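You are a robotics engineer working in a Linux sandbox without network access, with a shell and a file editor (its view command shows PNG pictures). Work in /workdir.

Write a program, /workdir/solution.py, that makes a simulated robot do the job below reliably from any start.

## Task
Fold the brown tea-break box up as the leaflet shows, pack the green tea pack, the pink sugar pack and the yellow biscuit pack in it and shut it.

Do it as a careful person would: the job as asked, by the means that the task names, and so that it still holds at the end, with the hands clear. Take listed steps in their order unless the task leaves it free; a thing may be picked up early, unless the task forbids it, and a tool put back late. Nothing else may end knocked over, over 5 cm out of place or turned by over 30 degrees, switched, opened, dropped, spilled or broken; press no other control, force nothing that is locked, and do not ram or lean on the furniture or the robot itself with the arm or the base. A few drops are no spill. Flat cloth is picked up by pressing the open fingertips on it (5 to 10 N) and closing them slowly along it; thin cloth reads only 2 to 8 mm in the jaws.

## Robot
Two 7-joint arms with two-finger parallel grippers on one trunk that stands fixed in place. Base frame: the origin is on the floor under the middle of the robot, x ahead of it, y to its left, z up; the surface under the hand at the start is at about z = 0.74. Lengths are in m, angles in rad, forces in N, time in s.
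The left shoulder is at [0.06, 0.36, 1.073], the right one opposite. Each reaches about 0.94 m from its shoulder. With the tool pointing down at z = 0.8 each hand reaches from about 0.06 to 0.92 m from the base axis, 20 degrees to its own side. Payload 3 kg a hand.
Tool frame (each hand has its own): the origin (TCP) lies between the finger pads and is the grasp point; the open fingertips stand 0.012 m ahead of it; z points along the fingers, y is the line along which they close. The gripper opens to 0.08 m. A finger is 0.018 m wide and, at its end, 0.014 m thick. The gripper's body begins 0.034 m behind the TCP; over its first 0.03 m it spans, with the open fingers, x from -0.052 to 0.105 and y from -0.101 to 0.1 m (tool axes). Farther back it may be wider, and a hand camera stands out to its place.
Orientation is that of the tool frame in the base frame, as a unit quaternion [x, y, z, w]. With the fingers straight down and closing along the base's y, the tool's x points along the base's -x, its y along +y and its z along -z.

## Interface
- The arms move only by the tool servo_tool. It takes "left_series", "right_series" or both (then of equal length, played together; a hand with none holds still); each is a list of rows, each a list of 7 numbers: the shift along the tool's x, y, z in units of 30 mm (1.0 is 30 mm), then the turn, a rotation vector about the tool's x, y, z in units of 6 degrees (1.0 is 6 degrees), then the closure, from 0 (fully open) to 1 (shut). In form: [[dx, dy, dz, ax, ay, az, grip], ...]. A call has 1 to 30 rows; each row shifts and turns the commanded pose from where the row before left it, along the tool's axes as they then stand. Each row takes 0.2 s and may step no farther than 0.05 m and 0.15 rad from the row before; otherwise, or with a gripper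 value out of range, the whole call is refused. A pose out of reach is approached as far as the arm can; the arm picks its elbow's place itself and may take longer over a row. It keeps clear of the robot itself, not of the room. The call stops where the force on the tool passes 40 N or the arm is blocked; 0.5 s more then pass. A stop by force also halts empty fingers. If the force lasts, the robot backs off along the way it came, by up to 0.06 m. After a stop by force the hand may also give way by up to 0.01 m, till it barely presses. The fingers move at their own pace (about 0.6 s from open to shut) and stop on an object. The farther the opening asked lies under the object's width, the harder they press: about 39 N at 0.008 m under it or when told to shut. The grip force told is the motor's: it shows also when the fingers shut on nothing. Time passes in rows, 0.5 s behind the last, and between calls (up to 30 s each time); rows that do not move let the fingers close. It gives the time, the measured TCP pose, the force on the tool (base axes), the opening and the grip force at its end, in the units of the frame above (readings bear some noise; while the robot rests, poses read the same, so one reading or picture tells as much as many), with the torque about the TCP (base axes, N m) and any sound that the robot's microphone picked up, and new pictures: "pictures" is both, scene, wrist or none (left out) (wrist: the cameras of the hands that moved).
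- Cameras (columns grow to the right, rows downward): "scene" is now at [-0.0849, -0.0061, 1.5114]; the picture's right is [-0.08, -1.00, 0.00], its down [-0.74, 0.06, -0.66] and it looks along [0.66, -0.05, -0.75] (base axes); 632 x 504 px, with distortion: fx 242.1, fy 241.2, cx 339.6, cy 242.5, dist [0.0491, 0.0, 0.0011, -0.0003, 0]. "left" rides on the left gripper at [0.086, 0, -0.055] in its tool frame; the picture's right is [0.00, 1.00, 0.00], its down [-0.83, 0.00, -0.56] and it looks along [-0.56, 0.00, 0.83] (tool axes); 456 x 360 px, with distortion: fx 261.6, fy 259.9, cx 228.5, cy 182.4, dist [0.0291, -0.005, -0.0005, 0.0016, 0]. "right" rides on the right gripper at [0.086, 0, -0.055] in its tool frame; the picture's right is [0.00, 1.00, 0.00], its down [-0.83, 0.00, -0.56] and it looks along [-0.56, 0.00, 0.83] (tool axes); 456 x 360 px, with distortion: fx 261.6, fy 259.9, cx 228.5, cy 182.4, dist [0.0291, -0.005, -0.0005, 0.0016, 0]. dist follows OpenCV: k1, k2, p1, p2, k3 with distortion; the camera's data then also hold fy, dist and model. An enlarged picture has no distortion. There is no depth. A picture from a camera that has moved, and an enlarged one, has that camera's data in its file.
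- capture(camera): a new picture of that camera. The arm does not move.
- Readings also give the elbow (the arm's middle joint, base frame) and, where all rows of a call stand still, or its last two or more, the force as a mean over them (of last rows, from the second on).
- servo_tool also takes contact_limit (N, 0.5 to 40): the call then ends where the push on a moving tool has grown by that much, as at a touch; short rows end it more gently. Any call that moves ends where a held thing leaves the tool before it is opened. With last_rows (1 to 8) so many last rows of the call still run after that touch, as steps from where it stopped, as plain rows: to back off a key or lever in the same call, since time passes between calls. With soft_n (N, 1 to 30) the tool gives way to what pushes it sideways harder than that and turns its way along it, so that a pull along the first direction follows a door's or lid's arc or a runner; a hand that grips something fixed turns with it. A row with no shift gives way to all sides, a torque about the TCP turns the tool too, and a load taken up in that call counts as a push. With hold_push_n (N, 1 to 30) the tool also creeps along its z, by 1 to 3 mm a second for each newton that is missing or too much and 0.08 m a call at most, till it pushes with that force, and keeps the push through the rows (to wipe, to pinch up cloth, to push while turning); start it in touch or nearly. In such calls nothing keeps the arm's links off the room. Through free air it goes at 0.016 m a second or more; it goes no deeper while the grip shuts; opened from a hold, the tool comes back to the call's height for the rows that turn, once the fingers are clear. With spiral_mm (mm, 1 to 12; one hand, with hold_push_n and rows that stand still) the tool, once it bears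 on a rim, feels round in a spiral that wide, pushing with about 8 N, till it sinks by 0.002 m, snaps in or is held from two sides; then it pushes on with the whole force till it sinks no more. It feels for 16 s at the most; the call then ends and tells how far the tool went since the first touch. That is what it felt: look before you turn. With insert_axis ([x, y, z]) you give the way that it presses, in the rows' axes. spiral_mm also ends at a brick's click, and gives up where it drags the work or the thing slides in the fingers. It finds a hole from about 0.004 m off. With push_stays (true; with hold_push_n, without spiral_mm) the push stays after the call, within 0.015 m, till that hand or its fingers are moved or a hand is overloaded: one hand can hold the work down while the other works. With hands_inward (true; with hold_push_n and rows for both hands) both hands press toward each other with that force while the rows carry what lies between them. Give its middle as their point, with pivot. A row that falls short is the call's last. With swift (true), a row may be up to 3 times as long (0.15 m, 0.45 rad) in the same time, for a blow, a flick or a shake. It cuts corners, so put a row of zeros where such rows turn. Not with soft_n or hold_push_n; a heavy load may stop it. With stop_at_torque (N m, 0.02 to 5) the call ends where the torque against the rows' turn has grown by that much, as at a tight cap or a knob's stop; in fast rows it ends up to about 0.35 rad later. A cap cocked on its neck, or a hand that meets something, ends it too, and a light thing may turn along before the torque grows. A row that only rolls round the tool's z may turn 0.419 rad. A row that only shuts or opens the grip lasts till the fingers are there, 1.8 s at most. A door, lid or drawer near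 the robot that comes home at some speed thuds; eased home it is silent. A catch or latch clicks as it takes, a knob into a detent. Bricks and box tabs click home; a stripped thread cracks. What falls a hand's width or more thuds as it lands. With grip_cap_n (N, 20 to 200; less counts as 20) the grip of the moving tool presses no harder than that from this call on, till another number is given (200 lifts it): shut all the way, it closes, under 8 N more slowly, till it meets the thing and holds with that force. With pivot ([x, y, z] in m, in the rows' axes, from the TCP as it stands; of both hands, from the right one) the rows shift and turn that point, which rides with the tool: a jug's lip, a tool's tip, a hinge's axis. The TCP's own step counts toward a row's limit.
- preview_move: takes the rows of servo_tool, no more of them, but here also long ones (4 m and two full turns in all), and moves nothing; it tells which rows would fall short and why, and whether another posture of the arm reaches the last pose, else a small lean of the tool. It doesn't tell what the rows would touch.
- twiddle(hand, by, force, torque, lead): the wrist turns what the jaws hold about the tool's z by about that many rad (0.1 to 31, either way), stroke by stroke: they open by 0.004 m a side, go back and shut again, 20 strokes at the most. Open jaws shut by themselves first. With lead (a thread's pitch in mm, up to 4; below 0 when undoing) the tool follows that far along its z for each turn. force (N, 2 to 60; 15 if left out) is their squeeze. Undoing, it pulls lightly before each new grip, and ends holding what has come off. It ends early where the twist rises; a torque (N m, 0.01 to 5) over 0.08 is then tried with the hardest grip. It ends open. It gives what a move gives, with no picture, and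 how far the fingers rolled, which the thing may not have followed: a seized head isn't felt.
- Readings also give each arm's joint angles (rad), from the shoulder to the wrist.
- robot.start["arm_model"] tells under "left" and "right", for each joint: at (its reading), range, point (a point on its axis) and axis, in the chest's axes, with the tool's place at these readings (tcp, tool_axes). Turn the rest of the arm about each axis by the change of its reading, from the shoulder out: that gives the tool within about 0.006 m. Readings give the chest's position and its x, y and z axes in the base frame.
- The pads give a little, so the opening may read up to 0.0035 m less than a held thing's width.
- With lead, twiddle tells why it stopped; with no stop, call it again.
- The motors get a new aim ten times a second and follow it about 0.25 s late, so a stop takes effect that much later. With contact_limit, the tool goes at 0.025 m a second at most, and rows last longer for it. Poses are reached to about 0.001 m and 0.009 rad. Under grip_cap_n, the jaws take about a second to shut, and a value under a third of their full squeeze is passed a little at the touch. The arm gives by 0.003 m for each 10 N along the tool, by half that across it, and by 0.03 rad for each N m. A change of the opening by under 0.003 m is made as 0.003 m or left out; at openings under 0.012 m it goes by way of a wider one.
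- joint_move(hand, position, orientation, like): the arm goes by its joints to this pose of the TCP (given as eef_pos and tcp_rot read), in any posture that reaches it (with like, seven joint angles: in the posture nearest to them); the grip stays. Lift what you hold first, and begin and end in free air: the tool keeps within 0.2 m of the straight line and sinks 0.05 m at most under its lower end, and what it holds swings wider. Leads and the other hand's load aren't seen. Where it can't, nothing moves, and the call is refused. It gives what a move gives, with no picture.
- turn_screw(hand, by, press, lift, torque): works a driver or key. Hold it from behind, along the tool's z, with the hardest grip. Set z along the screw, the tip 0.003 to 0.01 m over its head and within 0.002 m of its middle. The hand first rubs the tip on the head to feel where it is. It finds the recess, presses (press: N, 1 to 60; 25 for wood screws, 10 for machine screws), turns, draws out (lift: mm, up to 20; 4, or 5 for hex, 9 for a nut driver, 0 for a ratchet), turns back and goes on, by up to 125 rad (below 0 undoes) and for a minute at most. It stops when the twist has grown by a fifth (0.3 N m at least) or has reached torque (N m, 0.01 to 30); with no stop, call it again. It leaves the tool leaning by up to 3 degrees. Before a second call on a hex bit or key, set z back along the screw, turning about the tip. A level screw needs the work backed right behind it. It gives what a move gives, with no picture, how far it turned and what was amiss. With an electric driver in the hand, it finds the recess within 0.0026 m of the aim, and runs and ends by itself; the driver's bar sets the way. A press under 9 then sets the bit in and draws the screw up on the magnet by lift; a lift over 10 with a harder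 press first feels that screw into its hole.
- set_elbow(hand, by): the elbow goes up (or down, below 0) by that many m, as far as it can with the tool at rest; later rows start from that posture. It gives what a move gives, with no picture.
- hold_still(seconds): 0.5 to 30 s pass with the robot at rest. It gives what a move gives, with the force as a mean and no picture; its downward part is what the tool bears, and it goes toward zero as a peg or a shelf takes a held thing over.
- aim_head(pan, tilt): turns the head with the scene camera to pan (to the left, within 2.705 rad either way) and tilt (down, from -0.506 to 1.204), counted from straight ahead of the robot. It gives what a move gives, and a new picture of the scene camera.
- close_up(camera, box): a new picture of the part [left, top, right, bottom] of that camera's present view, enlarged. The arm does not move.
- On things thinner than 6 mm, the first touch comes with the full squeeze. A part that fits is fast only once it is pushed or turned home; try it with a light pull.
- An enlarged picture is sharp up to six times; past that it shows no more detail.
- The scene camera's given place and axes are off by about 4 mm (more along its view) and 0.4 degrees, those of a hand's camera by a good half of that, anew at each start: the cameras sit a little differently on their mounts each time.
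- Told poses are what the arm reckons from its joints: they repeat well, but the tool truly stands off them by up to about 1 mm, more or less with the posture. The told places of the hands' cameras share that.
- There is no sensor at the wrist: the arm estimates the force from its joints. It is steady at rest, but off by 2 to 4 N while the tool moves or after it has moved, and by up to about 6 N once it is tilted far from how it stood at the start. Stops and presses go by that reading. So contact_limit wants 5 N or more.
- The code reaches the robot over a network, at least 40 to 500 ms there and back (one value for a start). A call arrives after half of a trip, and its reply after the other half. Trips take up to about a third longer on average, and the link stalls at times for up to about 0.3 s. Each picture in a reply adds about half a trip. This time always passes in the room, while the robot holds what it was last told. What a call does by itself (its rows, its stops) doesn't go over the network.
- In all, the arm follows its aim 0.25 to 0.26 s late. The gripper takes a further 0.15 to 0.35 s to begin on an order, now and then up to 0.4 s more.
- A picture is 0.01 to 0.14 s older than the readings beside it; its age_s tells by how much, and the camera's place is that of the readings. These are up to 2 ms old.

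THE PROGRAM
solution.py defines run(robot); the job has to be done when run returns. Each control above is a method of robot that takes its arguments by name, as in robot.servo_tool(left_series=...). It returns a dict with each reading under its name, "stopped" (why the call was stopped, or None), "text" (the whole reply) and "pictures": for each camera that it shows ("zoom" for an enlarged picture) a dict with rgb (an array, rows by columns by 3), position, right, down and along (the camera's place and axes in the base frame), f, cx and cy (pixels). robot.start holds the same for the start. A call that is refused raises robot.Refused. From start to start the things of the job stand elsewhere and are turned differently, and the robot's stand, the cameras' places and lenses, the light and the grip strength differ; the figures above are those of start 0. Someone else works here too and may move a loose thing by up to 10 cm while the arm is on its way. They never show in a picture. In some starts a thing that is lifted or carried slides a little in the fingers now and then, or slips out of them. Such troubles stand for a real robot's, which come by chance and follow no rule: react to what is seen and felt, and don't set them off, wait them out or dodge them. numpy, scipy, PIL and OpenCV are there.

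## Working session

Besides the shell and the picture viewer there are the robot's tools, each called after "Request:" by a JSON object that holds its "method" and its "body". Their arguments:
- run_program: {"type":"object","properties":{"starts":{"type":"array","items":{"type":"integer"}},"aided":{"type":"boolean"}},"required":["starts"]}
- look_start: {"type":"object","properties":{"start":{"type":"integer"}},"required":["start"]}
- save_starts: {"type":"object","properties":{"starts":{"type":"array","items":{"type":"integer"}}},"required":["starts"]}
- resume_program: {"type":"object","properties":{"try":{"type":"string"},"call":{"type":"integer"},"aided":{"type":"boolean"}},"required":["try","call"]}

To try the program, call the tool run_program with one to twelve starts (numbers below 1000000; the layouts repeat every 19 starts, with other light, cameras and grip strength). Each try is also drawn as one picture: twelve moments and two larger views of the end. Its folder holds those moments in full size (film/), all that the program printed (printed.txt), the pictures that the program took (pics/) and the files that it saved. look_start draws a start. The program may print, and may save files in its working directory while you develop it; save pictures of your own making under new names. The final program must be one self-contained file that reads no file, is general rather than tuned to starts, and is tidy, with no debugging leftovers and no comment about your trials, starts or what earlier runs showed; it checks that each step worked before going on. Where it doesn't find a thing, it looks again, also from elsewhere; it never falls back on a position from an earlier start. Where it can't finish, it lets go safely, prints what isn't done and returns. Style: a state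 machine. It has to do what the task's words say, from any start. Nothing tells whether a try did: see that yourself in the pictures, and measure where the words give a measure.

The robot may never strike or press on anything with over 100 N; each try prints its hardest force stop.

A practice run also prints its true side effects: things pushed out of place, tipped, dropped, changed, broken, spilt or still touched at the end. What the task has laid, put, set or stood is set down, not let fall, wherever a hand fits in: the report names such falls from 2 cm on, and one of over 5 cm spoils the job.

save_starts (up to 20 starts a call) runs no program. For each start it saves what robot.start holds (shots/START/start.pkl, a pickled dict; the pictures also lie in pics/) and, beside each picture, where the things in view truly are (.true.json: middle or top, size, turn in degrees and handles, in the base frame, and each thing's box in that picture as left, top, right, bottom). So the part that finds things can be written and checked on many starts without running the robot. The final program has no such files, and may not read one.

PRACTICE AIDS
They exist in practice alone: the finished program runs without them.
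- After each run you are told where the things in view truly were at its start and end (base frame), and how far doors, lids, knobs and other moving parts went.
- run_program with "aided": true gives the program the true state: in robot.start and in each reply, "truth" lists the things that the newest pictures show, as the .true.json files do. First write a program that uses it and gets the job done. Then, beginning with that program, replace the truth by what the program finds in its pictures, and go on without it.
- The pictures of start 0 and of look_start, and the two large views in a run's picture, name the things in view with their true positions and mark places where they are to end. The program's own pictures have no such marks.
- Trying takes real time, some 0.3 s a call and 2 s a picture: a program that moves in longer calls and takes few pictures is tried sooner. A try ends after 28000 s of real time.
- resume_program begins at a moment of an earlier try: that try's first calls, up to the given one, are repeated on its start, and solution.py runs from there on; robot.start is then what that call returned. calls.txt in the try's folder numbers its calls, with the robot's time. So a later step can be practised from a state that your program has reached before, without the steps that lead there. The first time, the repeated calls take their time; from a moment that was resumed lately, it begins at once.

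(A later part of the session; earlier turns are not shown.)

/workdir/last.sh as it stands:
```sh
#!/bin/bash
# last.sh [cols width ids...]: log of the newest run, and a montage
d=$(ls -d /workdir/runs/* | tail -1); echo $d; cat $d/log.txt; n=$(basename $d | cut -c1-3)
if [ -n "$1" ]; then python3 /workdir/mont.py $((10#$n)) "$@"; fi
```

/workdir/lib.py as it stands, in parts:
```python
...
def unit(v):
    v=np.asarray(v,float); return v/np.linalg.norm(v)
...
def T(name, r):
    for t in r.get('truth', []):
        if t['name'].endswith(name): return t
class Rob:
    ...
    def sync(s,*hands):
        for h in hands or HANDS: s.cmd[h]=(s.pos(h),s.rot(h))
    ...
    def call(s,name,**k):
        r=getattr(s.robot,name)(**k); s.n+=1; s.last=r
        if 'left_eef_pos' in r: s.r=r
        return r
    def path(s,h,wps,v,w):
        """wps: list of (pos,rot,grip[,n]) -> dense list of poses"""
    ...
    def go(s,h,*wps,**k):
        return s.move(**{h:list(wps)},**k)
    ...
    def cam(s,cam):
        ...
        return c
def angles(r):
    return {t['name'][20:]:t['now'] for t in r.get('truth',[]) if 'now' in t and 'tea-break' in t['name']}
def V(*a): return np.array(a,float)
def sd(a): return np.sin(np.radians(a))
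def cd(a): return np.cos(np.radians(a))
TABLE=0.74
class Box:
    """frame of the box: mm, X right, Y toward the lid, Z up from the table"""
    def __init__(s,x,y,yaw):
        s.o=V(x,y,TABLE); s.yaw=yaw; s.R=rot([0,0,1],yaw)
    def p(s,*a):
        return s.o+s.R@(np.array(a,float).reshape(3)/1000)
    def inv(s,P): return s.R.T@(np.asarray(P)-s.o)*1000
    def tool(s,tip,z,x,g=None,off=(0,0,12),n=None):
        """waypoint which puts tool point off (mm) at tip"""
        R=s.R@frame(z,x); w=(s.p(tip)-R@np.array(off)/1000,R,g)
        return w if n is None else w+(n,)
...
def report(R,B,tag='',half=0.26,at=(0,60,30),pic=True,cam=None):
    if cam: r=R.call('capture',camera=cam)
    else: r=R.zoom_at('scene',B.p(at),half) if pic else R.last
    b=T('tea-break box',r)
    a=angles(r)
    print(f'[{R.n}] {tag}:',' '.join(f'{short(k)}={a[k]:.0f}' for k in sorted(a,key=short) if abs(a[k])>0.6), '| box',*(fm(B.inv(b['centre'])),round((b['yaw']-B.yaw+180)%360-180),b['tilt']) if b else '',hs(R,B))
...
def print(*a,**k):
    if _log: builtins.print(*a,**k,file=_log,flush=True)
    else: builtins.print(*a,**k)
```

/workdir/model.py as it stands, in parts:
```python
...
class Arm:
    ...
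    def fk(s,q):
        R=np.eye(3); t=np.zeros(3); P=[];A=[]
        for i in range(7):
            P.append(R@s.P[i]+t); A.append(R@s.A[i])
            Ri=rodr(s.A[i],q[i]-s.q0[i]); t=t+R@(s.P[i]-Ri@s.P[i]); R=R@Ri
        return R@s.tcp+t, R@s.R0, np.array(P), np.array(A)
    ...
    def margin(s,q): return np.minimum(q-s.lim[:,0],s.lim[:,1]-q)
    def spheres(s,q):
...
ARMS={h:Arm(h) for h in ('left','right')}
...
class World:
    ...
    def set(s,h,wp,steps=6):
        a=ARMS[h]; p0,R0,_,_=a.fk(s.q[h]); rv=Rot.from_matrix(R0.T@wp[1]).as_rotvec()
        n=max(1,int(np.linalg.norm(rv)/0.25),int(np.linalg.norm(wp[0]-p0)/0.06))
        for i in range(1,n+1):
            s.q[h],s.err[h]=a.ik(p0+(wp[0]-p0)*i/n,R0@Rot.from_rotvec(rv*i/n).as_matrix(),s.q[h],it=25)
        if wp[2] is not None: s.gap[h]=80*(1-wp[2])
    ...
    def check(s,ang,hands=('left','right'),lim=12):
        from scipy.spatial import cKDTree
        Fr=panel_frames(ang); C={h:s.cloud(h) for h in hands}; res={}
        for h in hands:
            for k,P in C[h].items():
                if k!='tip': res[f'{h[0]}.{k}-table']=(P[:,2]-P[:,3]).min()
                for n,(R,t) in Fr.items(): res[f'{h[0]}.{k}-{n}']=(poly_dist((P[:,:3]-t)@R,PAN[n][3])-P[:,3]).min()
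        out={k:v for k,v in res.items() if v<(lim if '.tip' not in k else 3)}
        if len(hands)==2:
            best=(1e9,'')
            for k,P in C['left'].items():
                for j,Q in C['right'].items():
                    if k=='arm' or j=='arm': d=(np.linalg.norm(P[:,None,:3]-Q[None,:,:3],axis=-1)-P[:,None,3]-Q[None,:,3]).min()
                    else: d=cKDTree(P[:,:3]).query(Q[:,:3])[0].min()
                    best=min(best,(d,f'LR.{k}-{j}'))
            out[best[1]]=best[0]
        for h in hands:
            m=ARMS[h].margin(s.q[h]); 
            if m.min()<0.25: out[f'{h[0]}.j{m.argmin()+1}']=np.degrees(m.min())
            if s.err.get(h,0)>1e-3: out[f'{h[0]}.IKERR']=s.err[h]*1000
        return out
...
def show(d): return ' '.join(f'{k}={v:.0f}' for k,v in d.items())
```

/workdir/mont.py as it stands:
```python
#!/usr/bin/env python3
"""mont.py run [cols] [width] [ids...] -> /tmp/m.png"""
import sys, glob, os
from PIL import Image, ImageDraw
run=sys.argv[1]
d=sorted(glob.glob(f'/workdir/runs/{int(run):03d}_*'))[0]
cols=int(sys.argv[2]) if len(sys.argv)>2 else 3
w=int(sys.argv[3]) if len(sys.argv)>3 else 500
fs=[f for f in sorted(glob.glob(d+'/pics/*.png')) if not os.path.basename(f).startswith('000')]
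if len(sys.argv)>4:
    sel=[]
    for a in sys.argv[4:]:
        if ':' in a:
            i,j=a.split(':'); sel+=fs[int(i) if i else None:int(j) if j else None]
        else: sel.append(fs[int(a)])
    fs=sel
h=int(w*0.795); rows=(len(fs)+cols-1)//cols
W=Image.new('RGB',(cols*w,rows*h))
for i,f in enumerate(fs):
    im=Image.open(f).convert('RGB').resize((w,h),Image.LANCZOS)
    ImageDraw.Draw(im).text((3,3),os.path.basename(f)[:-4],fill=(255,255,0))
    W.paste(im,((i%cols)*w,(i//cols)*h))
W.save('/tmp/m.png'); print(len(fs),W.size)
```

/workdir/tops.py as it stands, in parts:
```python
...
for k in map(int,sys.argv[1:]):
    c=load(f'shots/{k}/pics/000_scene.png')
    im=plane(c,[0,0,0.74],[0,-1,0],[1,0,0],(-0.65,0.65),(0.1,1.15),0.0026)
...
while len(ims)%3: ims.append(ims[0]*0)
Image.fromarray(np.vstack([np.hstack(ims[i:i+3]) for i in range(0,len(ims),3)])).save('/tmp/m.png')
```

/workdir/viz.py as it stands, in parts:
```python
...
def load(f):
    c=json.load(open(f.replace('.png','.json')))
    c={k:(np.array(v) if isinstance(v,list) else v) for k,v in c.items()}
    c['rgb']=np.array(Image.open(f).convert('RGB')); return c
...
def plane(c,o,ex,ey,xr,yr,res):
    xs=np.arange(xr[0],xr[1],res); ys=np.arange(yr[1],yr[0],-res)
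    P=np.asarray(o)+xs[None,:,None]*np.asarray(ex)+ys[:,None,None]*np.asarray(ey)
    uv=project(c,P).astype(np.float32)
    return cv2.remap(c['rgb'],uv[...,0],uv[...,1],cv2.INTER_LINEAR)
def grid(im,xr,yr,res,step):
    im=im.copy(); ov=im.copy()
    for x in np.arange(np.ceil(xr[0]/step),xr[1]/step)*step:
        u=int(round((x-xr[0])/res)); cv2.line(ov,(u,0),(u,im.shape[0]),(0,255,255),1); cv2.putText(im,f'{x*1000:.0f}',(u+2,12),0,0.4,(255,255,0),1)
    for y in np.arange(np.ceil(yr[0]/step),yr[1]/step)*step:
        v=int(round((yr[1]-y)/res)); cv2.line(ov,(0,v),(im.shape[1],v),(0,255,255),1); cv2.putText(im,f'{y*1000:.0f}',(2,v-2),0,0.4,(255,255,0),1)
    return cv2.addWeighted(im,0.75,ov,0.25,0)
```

View /workdir/runs/020_start1/film.png

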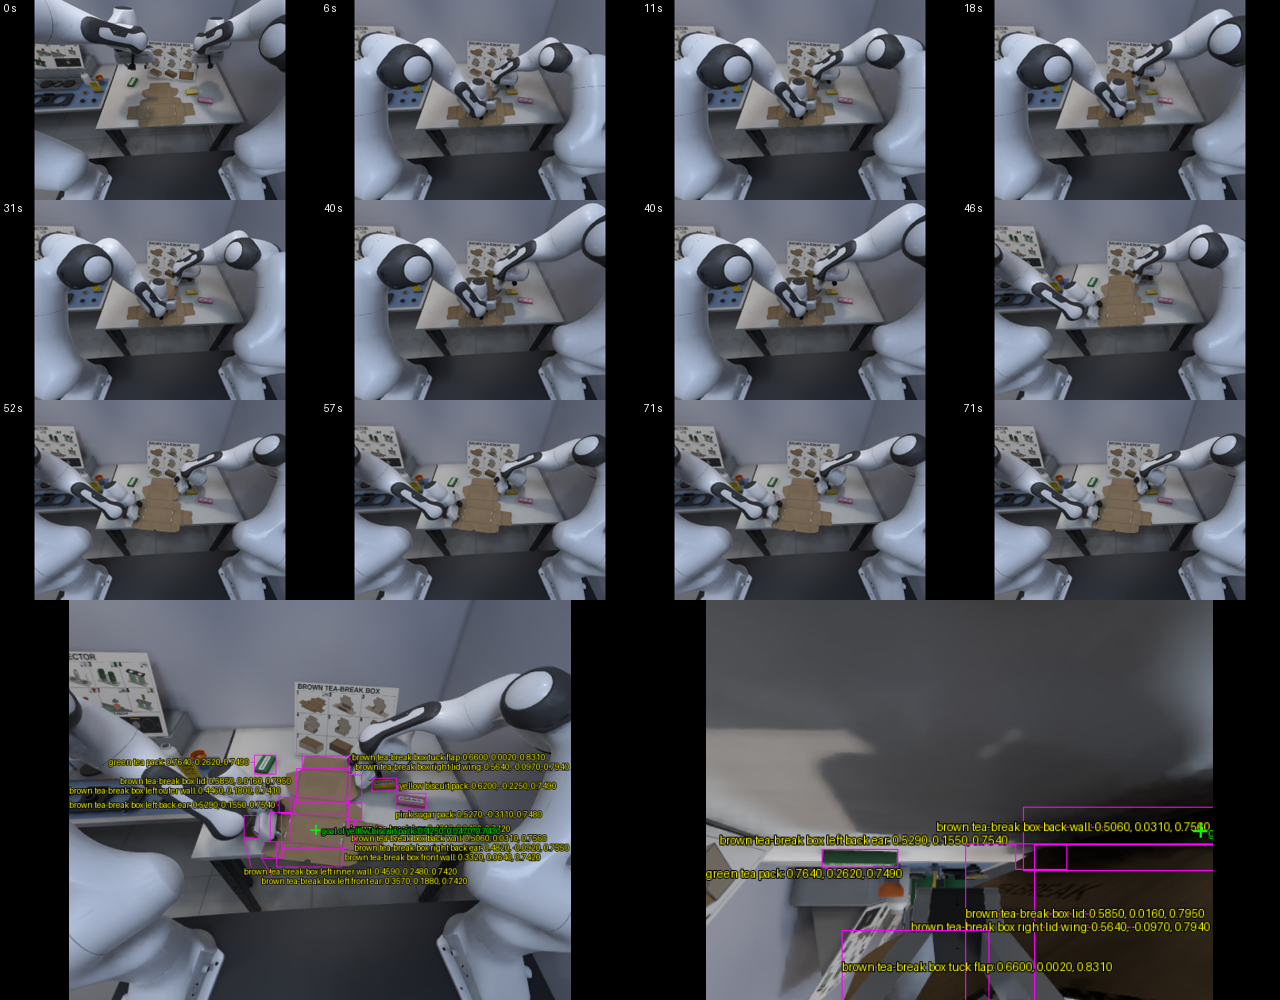

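```bash
cd /workdir; cat > t.py <<'E'
from viz import *
ims=[]
for k in (1,10,17,2,12,0):
    c=load(f'shots/{k}/pics/000_scene.png')
    im=plane(c,[0,0,0.0],[0,-1,0],[1,0,0],(-0.3,1.2),(0.2,1.5),0.003)
    im=np.clip(im*1.8,0,255).astype(np.uint8)
    im=grid(im,(-0.3,1.2),(0.2,1.5),0.003,0.2); cv2.putText(im,str(k),(440,30),0,1,(255,0,0),2); ims.append(im)
Image.fromarray(np.vstack([np.hstack(ims[i:i+3]) for i in range(0,len(ims),3)])).save('/tmp/m.png')
E
python3 t.py
```

```text
(no output)
```

View /tmp/m.png

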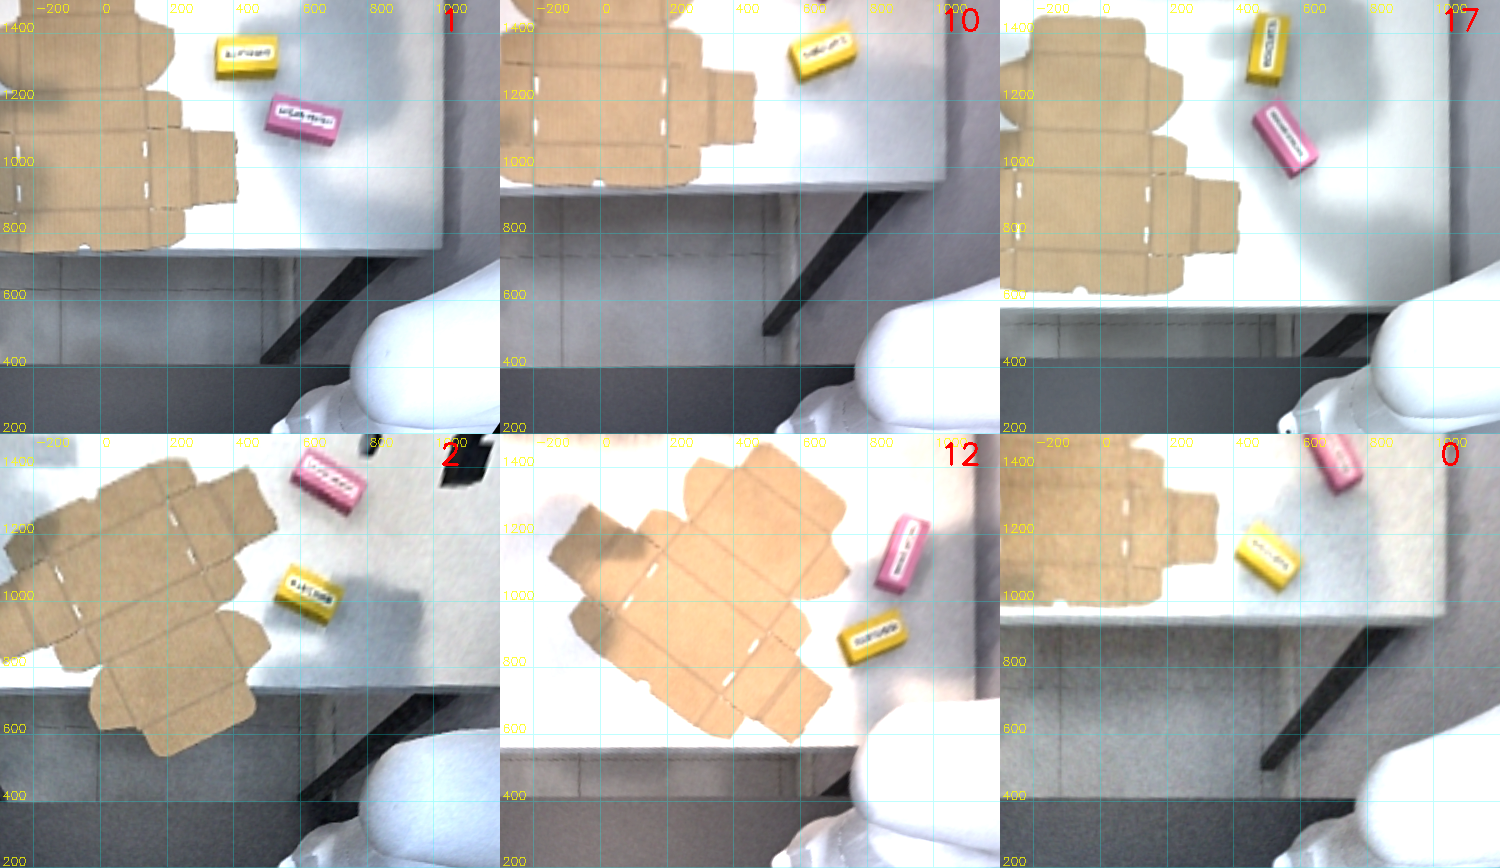

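```bash
cd /workdir
cat > solution.py <<'E'
import sys; sys.path.insert(0,'/workdir')
from lib import *
def run(robot):
    R=Rob(robot); R.cam('scene')
    B=Box(.456,.021,-89)
    n=unit([0.34,0.94,0]); t=V(n[1],-n[0],0); Z=V(0,0,1)
    def P(z): return B.tool((0,-15,z),V(0,0,-1),V(0,-1,0),0)
    def P2(z): return B.tool((-160,0,z),V(sd(15),0,-cd(15)),V(-1,0,0),0,off=(9,0,12))
    def E(a,b,dz=0,r=158.5):
        e=V(120,59+r*cd(a)+1.5*sd(a),1.0+r*sd(a)+dz)-b*n
        return B.tool(e,-sd(22)*t-cd(22)*Z,t,1,off=(9,14,12))
    def rep(tag): report(R,B,tag,cam='left'); print('   elbow',R.r['right_elbow'])
    R.go('left',P(40),P2(40),P2(8)); R.go('left',P2(-3),v=0.03)
    def G(a): return E(a,3,r=np.interp(a,[50,90],[158.5,145]))
    a0=24
    for A,hold in ((80,10),(80,0),(100,0),(120,0),(140,0),(160,0),(160,10)):
        R.go('right',E(a0,-12),v=0.1); R.go('right',G(a0),v=0.03)
        R.go('right',*[G(a) for a in range(a0+5,A+1,5)],G(A),v=0.1)
        if R.last['stopped']: return
        if hold: R.call('hold_still',seconds=hold)
        rep(f'{A} hold {hold}')
        R.go('right',*[G(a) for a in range(A,60,-5)],E(55,-15),E(40,-20),E(25,-20),v=0.15); rep('released')
        a0=int(angles(R.last).get('back wall',a0))
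    R.call('hold_still',seconds=20); rep('later')
E
```

```text
(no output)
```

Request:
{"method": "resume_program", "body": {"try": "020_start1", "call": 29, "aided": true}}

```text
start 1: the program ran to its end; ended at 161 s after 48 calls; force stops 1, the hardest at 40 N; side effects: tea mailer left dust is still touched; tea mailer left side is still touched; tea mailer left back ear is still touched; picture: runs/021_start1/film.png
truly, at the start (base frame, m): brown tea-break box middle [0.456, 0.022, 0.741], turned -88.0 degrees; green tea pack middle [0.764, 0.262, 0.749], turned 165.0 degrees; brown tea-break box inside top [0.46, 0.022, 0.743], turned -88.0 degrees; pink sugar pack middle [0.527, -0.311, 0.748], turned -104.0 degrees; yellow biscuit pack middle [0.62, -0.225, 0.749], turned 92.0 degrees; brown tea-break box right lid wing middle [0.639, -0.088, 0.741], turned to 0.0 degrees (shut 90.0, open 0.0); brown tea-break box right inner wall middle [0.462, -0.182, 0.741], turned to 0.0 degrees (shut 90.0, open 0.0); brown tea-break box right back ear middle [0.549, -0.102, 0.741], turned to 0.0 degrees (shut 90.0, open 0.0); brown tea-break box left back ear middle [0.541, 0.15, 0.741], turned to 0.0 degrees (shut 90.0, open 0.0); brown tea-break box right wall top middle [0.461, -0.148, 0.741], turned to 0.0 degrees (shut 90.0, open 0.0); brown tea-break box left lid wing middle [0.633, 0.142, 0.741], turned to 0.0 degrees (shut 90.0, open 0.0); brown tea-break box left outer wall middle [0.452, 0.157, 0.741], turned to -0.0 degrees (shut 90.0, open 0.0); brown tea-break box left wall top middle [0.451, 0.191, 0.741], turned to 0.0 degrees (shut 90.0, open 0.0); brown tea-break box back wall middle [0.547, 0.024, 0.741], turned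 to -0.0 degrees (shut 90.0, open 0.0); brown tea-break box right outer wall middle [0.46, -0.113, 0.741], turned to -0.0 degrees (shut 90.0, open 0.0); brown tea-break box left inner wall middle [0.45, 0.226, 0.741], turned to 0.0 degrees (shut 90.0, open 0.0)
truly, at the end (base frame, m): brown tea-break box middle [0.451, 0.018, 0.742], turned -91.0 degrees; green tea pack middle [0.764, 0.262, 0.749], turned 165.0 degrees; brown tea-break box inside top [0.455, 0.017, 0.743], turned -91.0 degrees; pink sugar pack middle [0.527, -0.311, 0.748], turned -104.0 degrees; yellow biscuit pack middle [0.62, -0.225, 0.749], turned 92.0 degrees; brown tea-break box left wall top middle [0.453, 0.187, 0.741], turned to 2.0 degrees (shut 90.0, open 0.0); brown tea-break box left outer wall middle [0.453, 0.152, 0.741], turned to -0.1 degrees (shut 90.0, open 0.0); brown tea-break box left inner wall middle [0.454, 0.222, 0.743], turned to -0.0 degrees (shut 90.0, open 0.0); brown tea-break box left back ear middle [0.495, 0.142, 0.768], turned to -19.2 degrees (shut 90.0, open 0.0); brown tea-break box left lid wing middle [0.416, 0.133, 0.816], turned to -11.5 degrees (shut 90.0, open 0.0); brown tea-break box left front ear middle [0.364, 0.145, 0.742], turned to 0.4 degrees (shut 90.0, open 0.0); brown tea-break box back wall middle [0.486, 0.017, 0.763], turned to 137.6 degrees (shut 90.0, open 0.0); brown tea-break box lid middle [0.413, 0.018, 0.811], turned to 13.8 degrees (shut 90.0, open 0.0); box leaflet middle [0.88, -0.082, 0.873], turned -101.0 degrees; brown tea-break box front wall middle [0.36, 0.019, 0.742], turned to 0.1 degrees (shut 90.0, open 0.0); brown tea-break box right back ear middle [0.487, -0.109, 0.764], turned to -5.4 degrees (shut 90.0, open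 0.0)
truly, parts that move: brown tea-break box right lid wing turns from 90 (shut) to 0 (open) degrees: 0 at the start, -0.6 to 21.1 on the way, 17.1 at the end; brown tea-break box right inner wall turns from 90 (shut) to 0 (open) degrees: 0 at the start, 0 to 0 on the way, -0 at the end; brown tea-break box right back ear turns from 90 (shut) to 0 (open) degrees: 0 at the start, -14.5 to 0 on the way, -5.4 at the end; brown tea-break box left back ear turns from 90 (shut) to 0 (open) degrees: 0 at the start, -20.5 to 0 on the way, -19.2 at the end; brown tea-break box right wall top turns from 90 (shut) to 0 (open) degrees: 0 at the start, 0 to 0 on the way, -0 at the end; brown tea-break box left lid wing turns from 90 (shut) to 0 (open) degrees: 0 at the start, -48.5 to 0 on the way, -11.5 at the end; brown tea-break box left outer wall turns from 90 (shut) to 0 (open) degrees: -0 at the start, -1.1 to -0 on the way, -0.1 at the end; brown tea-break box left wall top turns from 90 (shut) to 0 (open) degrees: 0 at the start, 0 to 2.2 on the way, 2 at the end
```

```bash
cd /workdir; ./last.sh; head -34 runs/020_start1/calls.txt | tail -14
```

```text
/workdir/runs/021_start1
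  STOPPED: stopped in row 15 (left hand): the force on the tool passed its limit at 40 N (the readings are from after the stop); the commanded pose is now the me
[7] 80 hold 10: B=76 L=8 lT=1 rLw=6 | box (1,1,2) 0 0 | l(-151.9,0.6,5.1) F(-4,-6,19) g79.9 | r(116.5,100.6,150.7) F(2,0,1)
   elbow [0.2239, -0.3499, 1.3549]
[9] released: B=36 lT=1 rLw=1 | box (1,1,2) 0 0 | l(-151.9,0.6,5.1) F(-3,-6,19) g79.9 | r(124.6,238.8,71.4) F(1,-1,2)
   elbow [0.3319, -0.348, 1.253]
[13] 80 hold 0: B=77 L=6 lT=1 rLw=5 | box (1,1,2) 0 0 | l(-151.9,0.7,5.1) F(-3,-5,18) g79.9 | r(116.4,100.4,150.6) F(3,0,2)
   elbow [0.2251, -0.351, 1.3549]
[15] released: B=36 lT=1 rLw=1 | box (1,1,1) 0 0 | l(-151.8,0.8,5.1) F(-4,-6,20) g79.9 | r(124.5,238.5,71.4) F(1,-2,2)
   elbow [0.3319, -0.3492, 1.2531]
[19] 100 hold 0: B=95 L=8 lBe=-14 lT=1 rLw=6 | box (1,1,2) 0 0 | l(-151.8,0.8,5.2) F(-4,-5,19) g79.9 | r(116.9,49.0,146.5) F(1,1,2)
   elbow [0.196, -0.3471, 1.3701]
[21] released: B=41 lBe=-1 lT=1 rLw=1 | box (1,1,2) 0 0 | l(-151.7,0.9,5.1) F(-3,-5,19) g79.9 | r(124.5,239.0,71.3) F(1,-1,1)
   elbow [0.333, -0.3511, 1.252]
[25] 120 hold 0: L=8 lBe=-20 lLw=-16 lT=1 rLw=14 | box (2,-2,2) -1 0 | l(-151.4,0.8,5.2) F(-4,-5,19) g79.9 | r(116.8,1.4,130.2) F(0,2,4)
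   elbow [0.182, -0.342, 1.3761]
[27] released: B=42 lBe=-4 lLw=-1 lT=2 | box (2,-2,2) -1 0 | l(-152.0,1.1,5.1) F(-3,-6,19) g79.9 | r(123.8,237.7,70.4) F(2,-2,1)
   elbow [0.332, -0.349, 1.2529]
[31] 140 hold 0: L=9 lBe=-20 lLw=-47 lT=2 rFe=1 rLw=15 | box (3,-4,2) -1 0 | l(-151.6,1.1,5.2) F(-3,-5,18) g79.9 | r(116.4,-37.9,97.8) F(0,2,4)
   elbow [0.206, -0.35, 1.365]
[33] released: B=130 L=6 lBe=-19 lLw=-44 lO=-1 lT=2 | box (3,-4,2) -1 0 | l(-151.5,1.3,5.2) F(-3,-4,18) g79.9 | r(124.1,237.9,71.0) F(0,0,1)
   elbow [0.3331, -0.3508, 1.2531]
[37] 160 hold 0: lBe=-20 lLw=-48 lT=2 rBe=-8 rFe=1 rLw=21 | box (3,-5,2) -2 0 | l(-150.9,1.2,4.9) F(-1,-4,18) g79.9 | r(116.8,-63.1,53.6) F(1,2,5)
   elbow [0.252, -0.349, 1.337]
[39] released: B=142 L=21 lBe=-20 lLw=-48 lT=2 rBe=-12 | box (3,-5,2) -2 0 | l(-150.9,1.3,4.9) F(-2,-3,17) g79.9 | r(125.2,238.5,70.6) F(-0,-2,2)
   elbow [0.3361, -0.362, 1.2479]
[44] 160 hold 10: lBe=-20 lLw=-24 lT=2 rBe=-14 rFe=1 rLw=17 | box (3,-6,2) -2 0 | l(-150.9,1.3,4.9) F(-0,-4,18) g79.9 | r(116.6,-63.7,53.9) F(1,1,3)
   elbow [0.249, -0.3461, 1.3391]
[46] released: B=138 L=14 lBe=-19 lLw=-12 lT=2 rBe=-6 | box (3,-5,2) -2 0 | l(-150.9,1.4,4.9) F(-0,-4,18) g79.9 | r(123.5,236.9,71.1) F(1,-1,2)
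   elbow [0.3381, -0.375, 1.2429]
[48] later: B=138 L=14 lBe=-19 lLw=-12 lT=2 rBe=-5 | box (3,-5,2) -2 0 | l(-150.9,1.4,4.9) F(-0,-3,18) g79.9 | r(124.6,237.5,71.3) F(1,-1,1)
   elbow [0.3381, -0.375, 1.2429]
21 31.4 s hold_still
22 31.5 s capture
23 32.6 s servo_tool
24 33.5 s servo_tool
25 34.7 s servo_tool
26 39.7 s servo_tool
27 39.8 s capture
28 41.9 s servo_tool
29 41.9 s capture
30 45.8 s servo_tool
31 46.8 s servo_tool
32 48.2 s servo_tool
33 49.6 s servo_tool
34 49.6 s capture
```

```bash
cd /workdir; cat > solution.py <<'E'
import sys; sys.path.insert(0,'/workdir')
from lib import *
def run(robot):
    R=Rob(robot); R.cam('scene')
    B=Box(.456,.021,-89)
    n=unit([0.34,0.94,0]); t=V(n[1],-n[0],0); Z=V(0,0,1)
    def P(z): return B.tool((0,-15,z),V(0,0,-1),V(0,-1,0),0)
    def P2(z): return B.tool((-222,0,z),V(sd(15),0,-cd(15)),V(-1,0,0),0,off=(9,0,12))
    def E(a,b,dz=0,r=158.5):
        e=V(120,59+r*cd(a)+1.5*sd(a),1.0+r*sd(a)+dz)-b*n
        return B.tool(e,-sd(22)*t-cd(22)*Z,t,1,off=(9,14,12))
    def rep(tag): report(R,B,tag,cam='left')
    R.sync(); R.go('left',P(15),v=0.03); R.go('left',P(40),P2(40),P2(8)); R.go('left',P2(-3),v=0.03)
    def G(a): return E(a,3,r=np.interp(a,[50,90],[158.5,145]))
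    a0=24
    for A,hold in ((95,0),(95,5),(95,30),(125,0),(125,30),(155,0),(155,30)):
        R.go('right',E(a0,-12),v=0.1); R.go('right',G(a0),v=0.03)
        R.go('right',*[G(a) for a in range(a0+5,A+1,5)],G(A),v=0.15)
        if R.last['stopped']: return
        rep(f'{A}')
        if hold: R.call('hold_still',seconds=hold); rep(f'{A} hold {hold}')
        R.go('right',*[G(a) for a in range(A,60,-5)],E(55,-15),E(40,-20),E(25,-20),v=0.2); rep('released')
        a0=int(angles(R.last).get('back wall',a0))
    R.call('hold_still',seconds=30); rep('later')
E
```

```text
(no output)
```

Request:
{"method": "resume_program", "body": {"try": "020_start1", "call": 29, "aided": true}}

```text
start 1: the program ran to its end; ended at 254 s after 55 calls; force stops 1, the hardest at 42 N; side effects: tea mailer left inner is still touched; picture: runs/022_start1/film.png
truly, at the start (base frame, m): brown tea-break box middle [0.456, 0.022, 0.741], turned -88.0 degrees; green tea pack middle [0.764, 0.262, 0.749], turned 165.0 degrees; brown tea-break box inside top [0.46, 0.022, 0.743], turned -88.0 degrees; pink sugar pack middle [0.527, -0.311, 0.748], turned -104.0 degrees; yellow biscuit pack middle [0.62, -0.225, 0.749], turned 92.0 degrees; brown tea-break box right lid wing middle [0.639, -0.088, 0.741], turned to 0.0 degrees (shut 90.0, open 0.0); brown tea-break box right inner wall middle [0.462, -0.182, 0.741], turned to 0.0 degrees (shut 90.0, open 0.0); brown tea-break box right back ear middle [0.549, -0.102, 0.741], turned to 0.0 degrees (shut 90.0, open 0.0); brown tea-break box left back ear middle [0.541, 0.15, 0.741], turned to 0.0 degrees (shut 90.0, open 0.0); brown tea-break box right wall top middle [0.461, -0.148, 0.741], turned to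 0.0 degrees (shut 90.0, open 0.0); brown tea-break box left lid wing middle [0.633, 0.142, 0.741], turned to 0.0 degrees (shut 90.0, open 0.0); brown tea-break box left outer wall middle [0.452, 0.157, 0.741], turned to -0.0 degrees (shut 90.0, open 0.0); brown tea-break box left wall top middle [0.451, 0.191, 0.741], turned to 0.0 degrees (shut 90.0, open 0.0); brown tea-break box back wall middle [0.547, 0.024, 0.741], turned to -0.0 degrees (shut 90.0, open 0.0); brown tea-break box right outer wall middle [0.46, -0.113, 0.741], turned to -0.0 degrees (shut 90.0, open 0.0); brown tea-break box left inner wall middle [0.45, 0.226, 0.741], turned to 0.0 degrees (shut 90.0, open 0.0)
truly, at the end (base frame, m): brown tea-break box middle [0.452, 0.019, 0.742], turned -90.0 degrees; green tea pack middle [0.764, 0.262, 0.749], turned 165.0 degrees; brown tea-break box inside top [0.456, 0.019, 0.743], turned -90.0 degrees; pink sugar pack middle [0.527, -0.311, 0.748], turned -104.0 degrees; yellow biscuit pack middle [0.62, -0.225, 0.749], turned 92.0 degrees; brown tea-break box left inner wall middle [0.451, 0.223, 0.741], turned to 0.2 degrees (shut 90.0, open 0.0); brown tea-break box left wall top middle [0.451, 0.189, 0.741], turned to -0.2 degrees (shut 90.0, open 0.0); brown tea-break box left outer wall middle [0.451, 0.154, 0.742], turned to -0.0 degrees (shut 90.0, open 0.0); brown tea-break box left back ear middle [0.515, 0.146, 0.771], turned to -1.0 degrees (shut 90.0, open 0.0); brown tea-break box left front ear middle [0.362, 0.145, 0.742], turned to 0.7 degrees (shut 90.0, open 0.0); brown tea-break box left lid wing middle [0.519, 0.135, 0.862], turned to 0.0 degrees (shut 90.0, open 0.0); box leaflet middle [0.88, -0.082, 0.873], turned -101.0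 degrees; brown tea-break box right lid wing middle [0.52, -0.096, 0.862], turned to 1.4 degrees (shut 90.0, open 0.0); brown tea-break box right back ear middle [0.517, -0.106, 0.771], turned to -1.0 degrees (shut 90.0, open 0.0); brown tea-break box lid middle [0.519, 0.02, 0.861], turned to 11.1 degrees (shut 90.0, open 0.0); brown tea-break box back wall middle [0.516, 0.02, 0.773], turned to 80.8 degrees (shut 90.0, open 0.0)
truly, parts that move: brown tea-break box right lid wing turns from 90 (shut) to 0 (open) degrees: 0 at the start, -2.7 to 12.6 on the way, 1.4 at the end; brown tea-break box right inner wall turns from 90 (shut) to 0 (open) degrees: 0 at the start, 0 to 0 on the way, 0 at the end; brown tea-break box right back ear turns from 90 (shut) to 0 (open) degrees: 0 at the start, -6.8 to 0 on the way, -1 at the end; brown tea-break box left back ear turns from 90 (shut) to 0 (open) degrees: 0 at the start, -6.8 to 0 on the way, -1 at the end; brown tea-break box right wall top turns from 90 (shut) to 0 (open) degrees: 0 at the start, 0 to 0 on the way, 0 at the end; brown tea-break box left lid wing turns from 90 (shut) to 0 (open) degrees: 0 at the start, 0 to 0 on the way, 0 at the end; brown tea-break box left outer wall turns from 90 (shut) to 0 (open) degrees: -0 at the start, -0.6 to 0.1 on the way, -0 at the end; brown tea-break box left wall top turns from 90 (shut) to 0 (open) degrees: 0 at the start, -0.2 to 0.2 on the way, -0.2 at the end
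```

```bash
cd /workdir; ./last.sh | cut -c1-110
```

```text
/workdir/runs/022_start1
  STOPPED: stopped in row 15 (left hand): the force on the tool passed its limit at 42 N (the readings are fro
[7] 95: L=8 rLw=7 | box (1,1,2) 1 0 | l(-214.0,1.0,5.1) F(-4,-1,17) g79.6 | r(116.7,62.2,148.4) F(1,0,0)
[9] released: rLw=1 | box (1,1,2) 1 0 | l(-214.0,1.0,5.1) F(-4,-2,18) g79.9 | r(124.3,238.1,70.6) F(-0,0,2)
[13] 95: L=6 rLw=5 | box (1,1,2) 1 0 | l(-213.8,1.0,5.1) F(-3,-2,18) g79.9 | r(116.0,61.9,148.4) F(0,0,1)
[15] 95 hold 5: L=6 rLw=5 | box (1,1,2) 1 0 | l(-213.8,1.0,5.1) F(-3,-1,18) g79.9 | r(116.1,62.0,148.5) F(0,-0
[17] released:  | box (1,1,2) 1 0 | l(-213.8,1.0,5.1) F(-3,-1,18) g79.9 | r(124.2,239.0,70.7) F(-0,-1,2)
[21] 95: L=5 rLw=4 | box (1,1,2) 1 0 | l(-213.7,1.0,5.1) F(-3,-2,18) g79.9 | r(116.4,62.5,148.1) F(1,0,2)
[23] 95 hold 30: L=5 rLw=4 | box (1,1,2) 0 0 | l(-213.6,1.0,5.1) F(-3,-1,18) g79.9 | r(116.1,62.4,148.2) F(0,-
[25] released:  | box (1,1,2) 0 0 | l(-213.6,1.0,5.1) F(-3,-1,18) g79.9 | r(124.0,239.1,70.5) F(1,-1,3)
[29] 125: L=5 rLw=4 | box (1,-0,2) 0 0 | l(-213.6,1.2,5.2) F(-2,-1,18) g79.9 | r(116.5,-8.2,122.7) F(1,-0,2)
[31] released: rLw=-2 | box (1,-0,2) 0 0 | l(-213.6,1.2,5.2) F(-2,-2,18) g79.9 | r(124.5,239.0,70.9) F(0,0,2)
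[35] 125: L=5 rLw=3 | box (1,-1,2) 0 0 | l(-213.5,1.2,5.2) F(-2,-2,18) g79.9 | r(116.6,-8.4,122.3) F(2,0,1)
[37] 125 hold 30: L=5 rLw=3 | box (1,-1,2) 0 0 | l(-213.4,1.2,5.2) F(-2,-1,18) g79.9 | r(116.4,-8.3,122.6) F(2
[39] released: L=-2 rLw=-2 | box (1,-1,2) 0 0 | l(-213.4,1.2,5.2) F(-1,-2,18) g79.9 | r(124.7,239.1,70.3) F(1,
[43] 155: L=25 lBe=-5 rBe=-5 rLw=13 | box (1,-3,2) 0 0 | l(-213.1,1.0,5.2) F(-2,-2,18) g79.9 | r(116.7,-57.2,6
[45] released: B=76 L=9 lBe=-1 lFe=1 rBe=-1 rLw=2 | box (1,-3,2) 0 0 | l(-213.1,1.0,5.2) F(-2,-1,17) g79.9 | r
[49] 155: L=26 lBe=-4 rBe=-5 rLw=11 | box (2,-4,2) -1 0 | l(-212.8,0.7,5.1) F(-1,-2,19) g79.9 | r(117.0,-57.3,
[51] 155 hold 30: L=25 lBe=-7 rBe=-7 rLw=10 | box (2,-4,2) -1 0 | l(-212.8,0.8,5.1) F(-1,-2,18) g79.9 | r(116.
[53] released: B=81 L=11 lBe=-1 lFe=1 rBe=-1 rLw=2 | box (2,-4,2) -1 0 | l(-212.8,0.8,5.1) F(-1,-2,19) g79.9 |
[55] later: B=81 L=11 lBe=-1 lFe=1 rBe=-1 rLw=1 | box (2,-4,2) -1 0 | l(-212.8,0.8,5.1) F(-1,-2,18) g79.9 | r(
```

```bash
cd /workdir; python3 - <<'E'
s=open('lib.py').read()
s=s.replace('''def angles(r):
    return {t['name'][20:]:t['now'] for t in r.get('truth',[]) if 'now' in t and 'tea-break' in t['name']}''','''def angles(r):
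    ts={t['name'][20:]:t for t in r.get('truth',[]) if 'now' in t and 'tea-break' in t['name']}
    a={k:t['now'] for k,t in ts.items()}
    b=T('tea-break box',r)
    if b:
        ey=V(-sd(b['yaw']),cd(b['yaw']),0)
        for wall,sg,kids in (('back wall',1,('left back ear','right back ear')),('front wall',-1,('left front ear','right front ear'))):
            for k in kids:
                if wall not in a and k in ts:
                    ax=np.array(ts[k]['axis'])*(1 if k[0]=='l' else -1)*sg
                    a[wall]=np.degrees(np.arctan2(ax[2],ax@ey*sg))
    return a''')
open('lib.py','w').write(s)
s=open('solution.py').read()
s=s.replace("P2(40),P2(8))","P2(40),P2(20))").replace("((95,0),(95,5),(95,30),(125,0),(125,30),(155,0),(155,30))","((95,0),(95,3),(95,15),(125,0),(125,0),(125,15),(140,0),(140,15))").replace("seconds=30","seconds=15")
open('solution.py','w').write(s)
E
```

```text
(no output)
```

Request:
{"method": "resume_program", "body": {"try": "020_start1", "call": 29, "aided": true}}

```text
start 1: the program ran to its end; ended at 202 s after 61 calls; force stops 1, the hardest at 47 N; side effects: tea mailer left inner is still touched; picture: runs/023_start1/film.png
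truly, at the start (base frame, m): brown tea-break box middle [0.456, 0.022, 0.741], turned -88.0 degrees; green tea pack middle [0.764, 0.262, 0.749], turned 165.0 degrees; brown tea-break box inside top [0.46, 0.022, 0.743], turned -88.0 degrees; pink sugar pack middle [0.527, -0.311, 0.748], turned -104.0 degrees; yellow biscuit pack middle [0.62, -0.225, 0.749], turned 92.0 degrees; brown tea-break box right lid wing middle [0.639, -0.088, 0.741], turned to 0.0 degrees (shut 90.0, open 0.0); brown tea-break box right inner wall middle [0.462, -0.182, 0.741], turned to 0.0 degrees (shut 90.0, open 0.0); brown tea-break box right back ear middle [0.549, -0.102, 0.741], turned to 0.0 degrees (shut 90.0, open 0.0); brown tea-break box left back ear middle [0.541, 0.15, 0.741], turned to 0.0 degrees (shut 90.0, open 0.0); brown tea-break box right wall top middle [0.461, -0.148, 0.741], turned to 0.0 degrees (shut 90.0, open 0.0); brown tea-break box left lid wing middle [0.633, 0.142, 0.741], turned to 0.0 degrees (shut 90.0, open 0.0); brown tea-break box left outer wall middle [0.452, 0.157, 0.741], turned to -0.0 degrees (shut 90.0, open 0.0); brown tea-break box left wall top middle [0.451, 0.191, 0.741], turned to 0.0 degrees (shut 90.0, open 0.0); brown tea-break box back wall middle [0.547, 0.024, 0.741], turned to -0.0 degrees (shut 90.0, open 0.0); brown tea-break box right outer wall middle [0.46, -0.113, 0.741], turned to -0.0 degrees (shut 90.0, open 0.0); brown tea-break box left inner wall middle [0.45, 0.226, 0.741], turned to 0.0 degrees (shut 90.0, open 0.0)
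truly, at the end (base frame, m): brown tea-break box middle [0.452, 0.02, 0.741], turned -92.0 degrees; green tea pack middle [0.764, 0.262, 0.749], turned 165.0 degrees; brown tea-break box inside top [0.456, 0.02, 0.743], turned -92.0 degrees; pink sugar pack middle [0.527, -0.311, 0.748], turned -104.0 degrees; yellow biscuit pack middle [0.62, -0.225, 0.749], turned 92.0 degrees; brown tea-break box left inner wall middle [0.457, 0.224, 0.741], turned to 0.0 degrees (shut 90.0, open 0.0); brown tea-break box left wall top middle [0.456, 0.19, 0.741], turned to -0.0 degrees (shut 90.0, open 0.0); brown tea-break box right lid wing middle [0.614, -0.099, 0.799], turned to 0.7 degrees (shut 90.0, open 0.0); brown tea-break box left outer wall middle [0.455, 0.155, 0.742], turned to 0.0 degrees (shut 90.0, open 0.0); brown tea-break box tuck flap middle [0.692, 0.014, 0.839], turned to -0.0 degrees (shut 90.0, open 0.0); brown tea-break box left front ear middle [0.366, 0.149, 0.742], turned to 0.1 degrees (shut 90.0, open 0.0); brown tea-break box left back ear middle [0.541, 0.144, 0.756], turned to -0.0 degrees (shut 90.0, open 0.0); brown tea-break box lid middle [0.617, 0.016, 0.798], turned to -0.3 degrees (shut 90.0, open 0.0); brown tea-break box right back ear middle [0.534, -0.108, 0.756], turned to -0.0 degrees (shut 90.0, open 0.0); box leaflet middle [0.88, -0.082, 0.873], turned -101.0 degrees; brown tea-break box left lid wing middle [0.621, 0.131, 0.799], turned to -0.0 degrees (shut 90.0, open 0.0)
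truly, parts that move: brown tea-break box right lid wing turns from 90 (shut) to 0 (open) degrees: 0 at the start, 0 to 0.9 on the way, 0.7 at the end; brown tea-break box right inner wall turns from 90 (shut) to 0 (open) degrees: 0 at the start, 0 to 0 on the way, -0 at the end; brown tea-break box right back ear turns from 90 (shut) to 0 (open) degrees: 0 at the start, 0 to 0 on the way, -0 at the end; brown tea-break box left back ear turns from 90 (shut) to 0 (open) degrees: 0 at the start, 0 to 0 on the way, -0 at the end; brown tea-break box right wall top turns from 90 (shut) to 0 (open) degrees: 0 at the start, 0 to 0 on the way, -0 at the end; brown tea-break box left lid wing turns from 90 (shut) to 0 (open) degrees: 0 at the start, 0 to 0 on the way, -0 at the end; brown tea-break box left outer wall turns from 90 (shut) to 0 (open) degrees: -0 at the start, -0 to -0 on the way, 0 at the end; brown tea-break box left wall top turns from 90 (shut) to 0 (open) degrees: 0 at the start, -0.1 to 0 on the way, -0 at the end
```

```bash
cd /workdir; ./last.sh | cut -d'|' -f1
```

```text
/workdir/runs/023_start1
  STOPPED: stopped in row 4 (left hand): the force on the tool passed its limit at 47 N (the readings are from after the stop); the commanded pose is now the mea
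[7] 95: B=29 rLw=1 
[9] released: B=29 rLw=1 
[13] 95: B=29 rLw=1 
[15] 95 hold 3: B=29 rLw=1 
[17] released: B=29 rLw=1 
[21] 95: B=29 rLw=1 
[23] 95 hold 15: B=29 rLw=1 
[25] released: B=29 rLw=1 
[29] 125: B=29 rLw=1 
[31] released: B=29 rLw=1 
[35] 125: B=29 rLw=1 
[37] released: B=28 rLw=1 
[41] 125: B=29 rLw=1 
[43] 125 hold 15: B=29 rLw=1 
[45] released: B=29 rLw=1 
[49] 140: B=29 
[51] released: B=29 rLw=1 
[55] 140: B=29 
[57] 140 hold 15: B=29 
[59] released: B=29 rLw=1 
[61] later: B=28 rLw=1 
```

```bash
cd /workdir
python3 - <<'E'
s=open('/workdir/model.py').read()
s=s.replace("""            if s.err.get(h,0)>1e-3""","""            S=ARMS[h].spheres(s.q[h]); wy=(S[:,1]-S[:,3]).min()+0.58
            if wy<0.08: out['wall']=wy*1000
            if s.err.get(h,0)>1e-3""")
open('/workdir/model.py','w').write(s)
E
cat > t.py <<'E'
from model import *
import itertools, time
LAY={0:(.573,.054,-91),2:(.526,-.035,116),3:(.419,-.13,-73),5:(.421,-.01,-57),8:(.397,-.17,-88),9:(.465,.035,-118),12:(.427,-.145,-127),16:(.512,-.163,42),17:(.382,.026,-92),'a':(.48,0,0),'b':(.48,-.1,180)}
B=Box(.456,.021,-89); W=World(B)
W.set('right',B.tool((112,190,48),V(-sd(40),0,-cd(40)),V(1,0,0),1,off=(0,-14,12))); print(show(W.check({},hands=('right',))),ARMS['right'].fk(W.q['right'])[2][3]*1000)
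def lr(W):
    a,b=ARMS['left'].spheres(W.q['left']),ARMS['right'].spheres(W.q['right'])
    return (np.linalg.norm(a[:,None,:3]-b[None,:,:3],axis=-1)-a[:,None,3]-b[None,:,3]).min()*1000
for k,l in LAY.items():
    B=Box(*l); res=[]
    for hl,hp in (('right','left'),('left','right')):
        L={};P={}
        for xl,sl in itertools.product((-50,50),(-15,0,15)):
            W=World(B); qs=[]
            for y,z in ((-121,1),(-59,55)):
                W.set(hl,B.tool((xl,y,z),V(-sd(sl),0,-cd(sl)),V(0,-1,0),1,off=(-9,0,12))); qs.append((W.q[hl].copy(),W.err[hl]))
            L[xl,sl]=qs
        for xp,lp,cam in itertools.product((-45,-10,10,45),(0,15,30),(1,-1)):
            W=World(B); W.set(hp,B.tool((xp,25,3),V(0,-sd(lp),-cd(lp)),V(0,cam,0),0)); P[xp,lp,cam]=(W.q[hp].copy(),W.err[hp])
        for kl,qs in L.items():
            for kp,(qp,ep) in P.items():
                if abs(kl[0]-kp[0])>61 or ep>1e-3 or max(e for q,e in qs)>1e-3: continue
                c=[]
                for q,e in qs:
                    W.q={hl:q,hp:qp}; c.append(lr(W))
                m=min(ARMS[hp].margin(qp).min(),*[ARMS[hl].margin(q).min() for q,e in qs])
                res.append((round(min(c)),round(np.degrees(m)),hl,kl,kp))
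    res.sort(reverse=True); print(k,l,res[:1],[r for r in res if r[4][1]==15][:1],[r for r in res if r[3][1]==0][:1])
E
time python3 t.py
```

```text
 [ 334.4 -383.8 1248.6]
0 (0.573, 0.054, -91) [(45, 29, 'left', (-50, -15), (10, 30, 1))] [(23, 31, 'left', (-50, -15), (10, 15, 1))] [(15, 29, 'left', (-50, 0), (10, 30, 1))]
2 (0.526, -0.035, 116) [(110, 5, 'left', (50, 15), (-10, 30, 1))] [(78, 30, 'left', (50, 15), (-10, 15, 1))] [(78, 5, 'left', (50, 0), (-10, 30, 1))]
3 (0.419, -0.13, -73) [(32, 4, 'right', (50, 0), (-10, 30, 1))] [(25, 4, 'right', (50, 0), (-10, 15, 1))] [(32, 4, 'right', (50, 0), (-10, 30, 1))]
5 (0.421, -0.01, -57) [(49, 19, 'right', (50, 15), (-10, 30, 1))] [(18, 16, 'right', (50, 0), (-10, 15, 1))] [(22, 21, 'right', (-50, 0), (10, 30, -1))]
8 (0.397, -0.17, -88) [(29, 30, 'left', (-50, -15), (10, 30, -1))] [(-21, 30, 'left', (-50, -15), (10, 15, -1))] [(14, 38, 'left', (50, 0), (45, 30, -1))]
9 (0.465, 0.035, -118) [(51, 22, 'left', (-50, -15), (10, 30, 1))] [(29, 19, 'left', (-50, 0), (10, 15, 1))] [(34, 19, 'left', (-50, 0), (10, 30, 1))]
12 (0.427, -0.145, -127) [(47, 42, 'left', (50, 15), (-10, 30, -1))] [(33, 31, 'left', (-50, -15), (10, 15, 1))] [(29, 42, 'left', (50, 0), (-10, 30, -1))]
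16 (0.512, -0.163, 42) [(110, 21, 'right', (-50, -15), (10, 30, 1))] [(78, 26, 'right', (-50, -15), (10, 15, 1))] [(81, 21, 'right', (-50, 0), (10, 30, 1))]
17 (0.382, 0.026, -92) [(32, 11, 'right', (50, 15), (-10, 30, -1))] [(-2, 11, 'right', (50, 15), (-10, 15, -1))] [(18, 12, 'left', (-50, 0), (10, 30, 1))]
a (0.48, 0, 0) [(52, 41, 'right', (50, 15), (10, 15, 1))] [(52, 41, 'right', (50, 15), (10, 15, 1))] [(45, 28, 'right', (-50, 0), (-45, 15, 1))]
b (0.48, -0.1, 180) [(49, 31, 'left', (-50, -15), (10, 15, 1))] [(49, 31, 'left', (-50, -15), (10, 15, 1))] [(27, 26, 'left', (50, 0), (45, 15, 1))]
real	0m14.200s
user	0m14.095s
sys	0m0.108s
```

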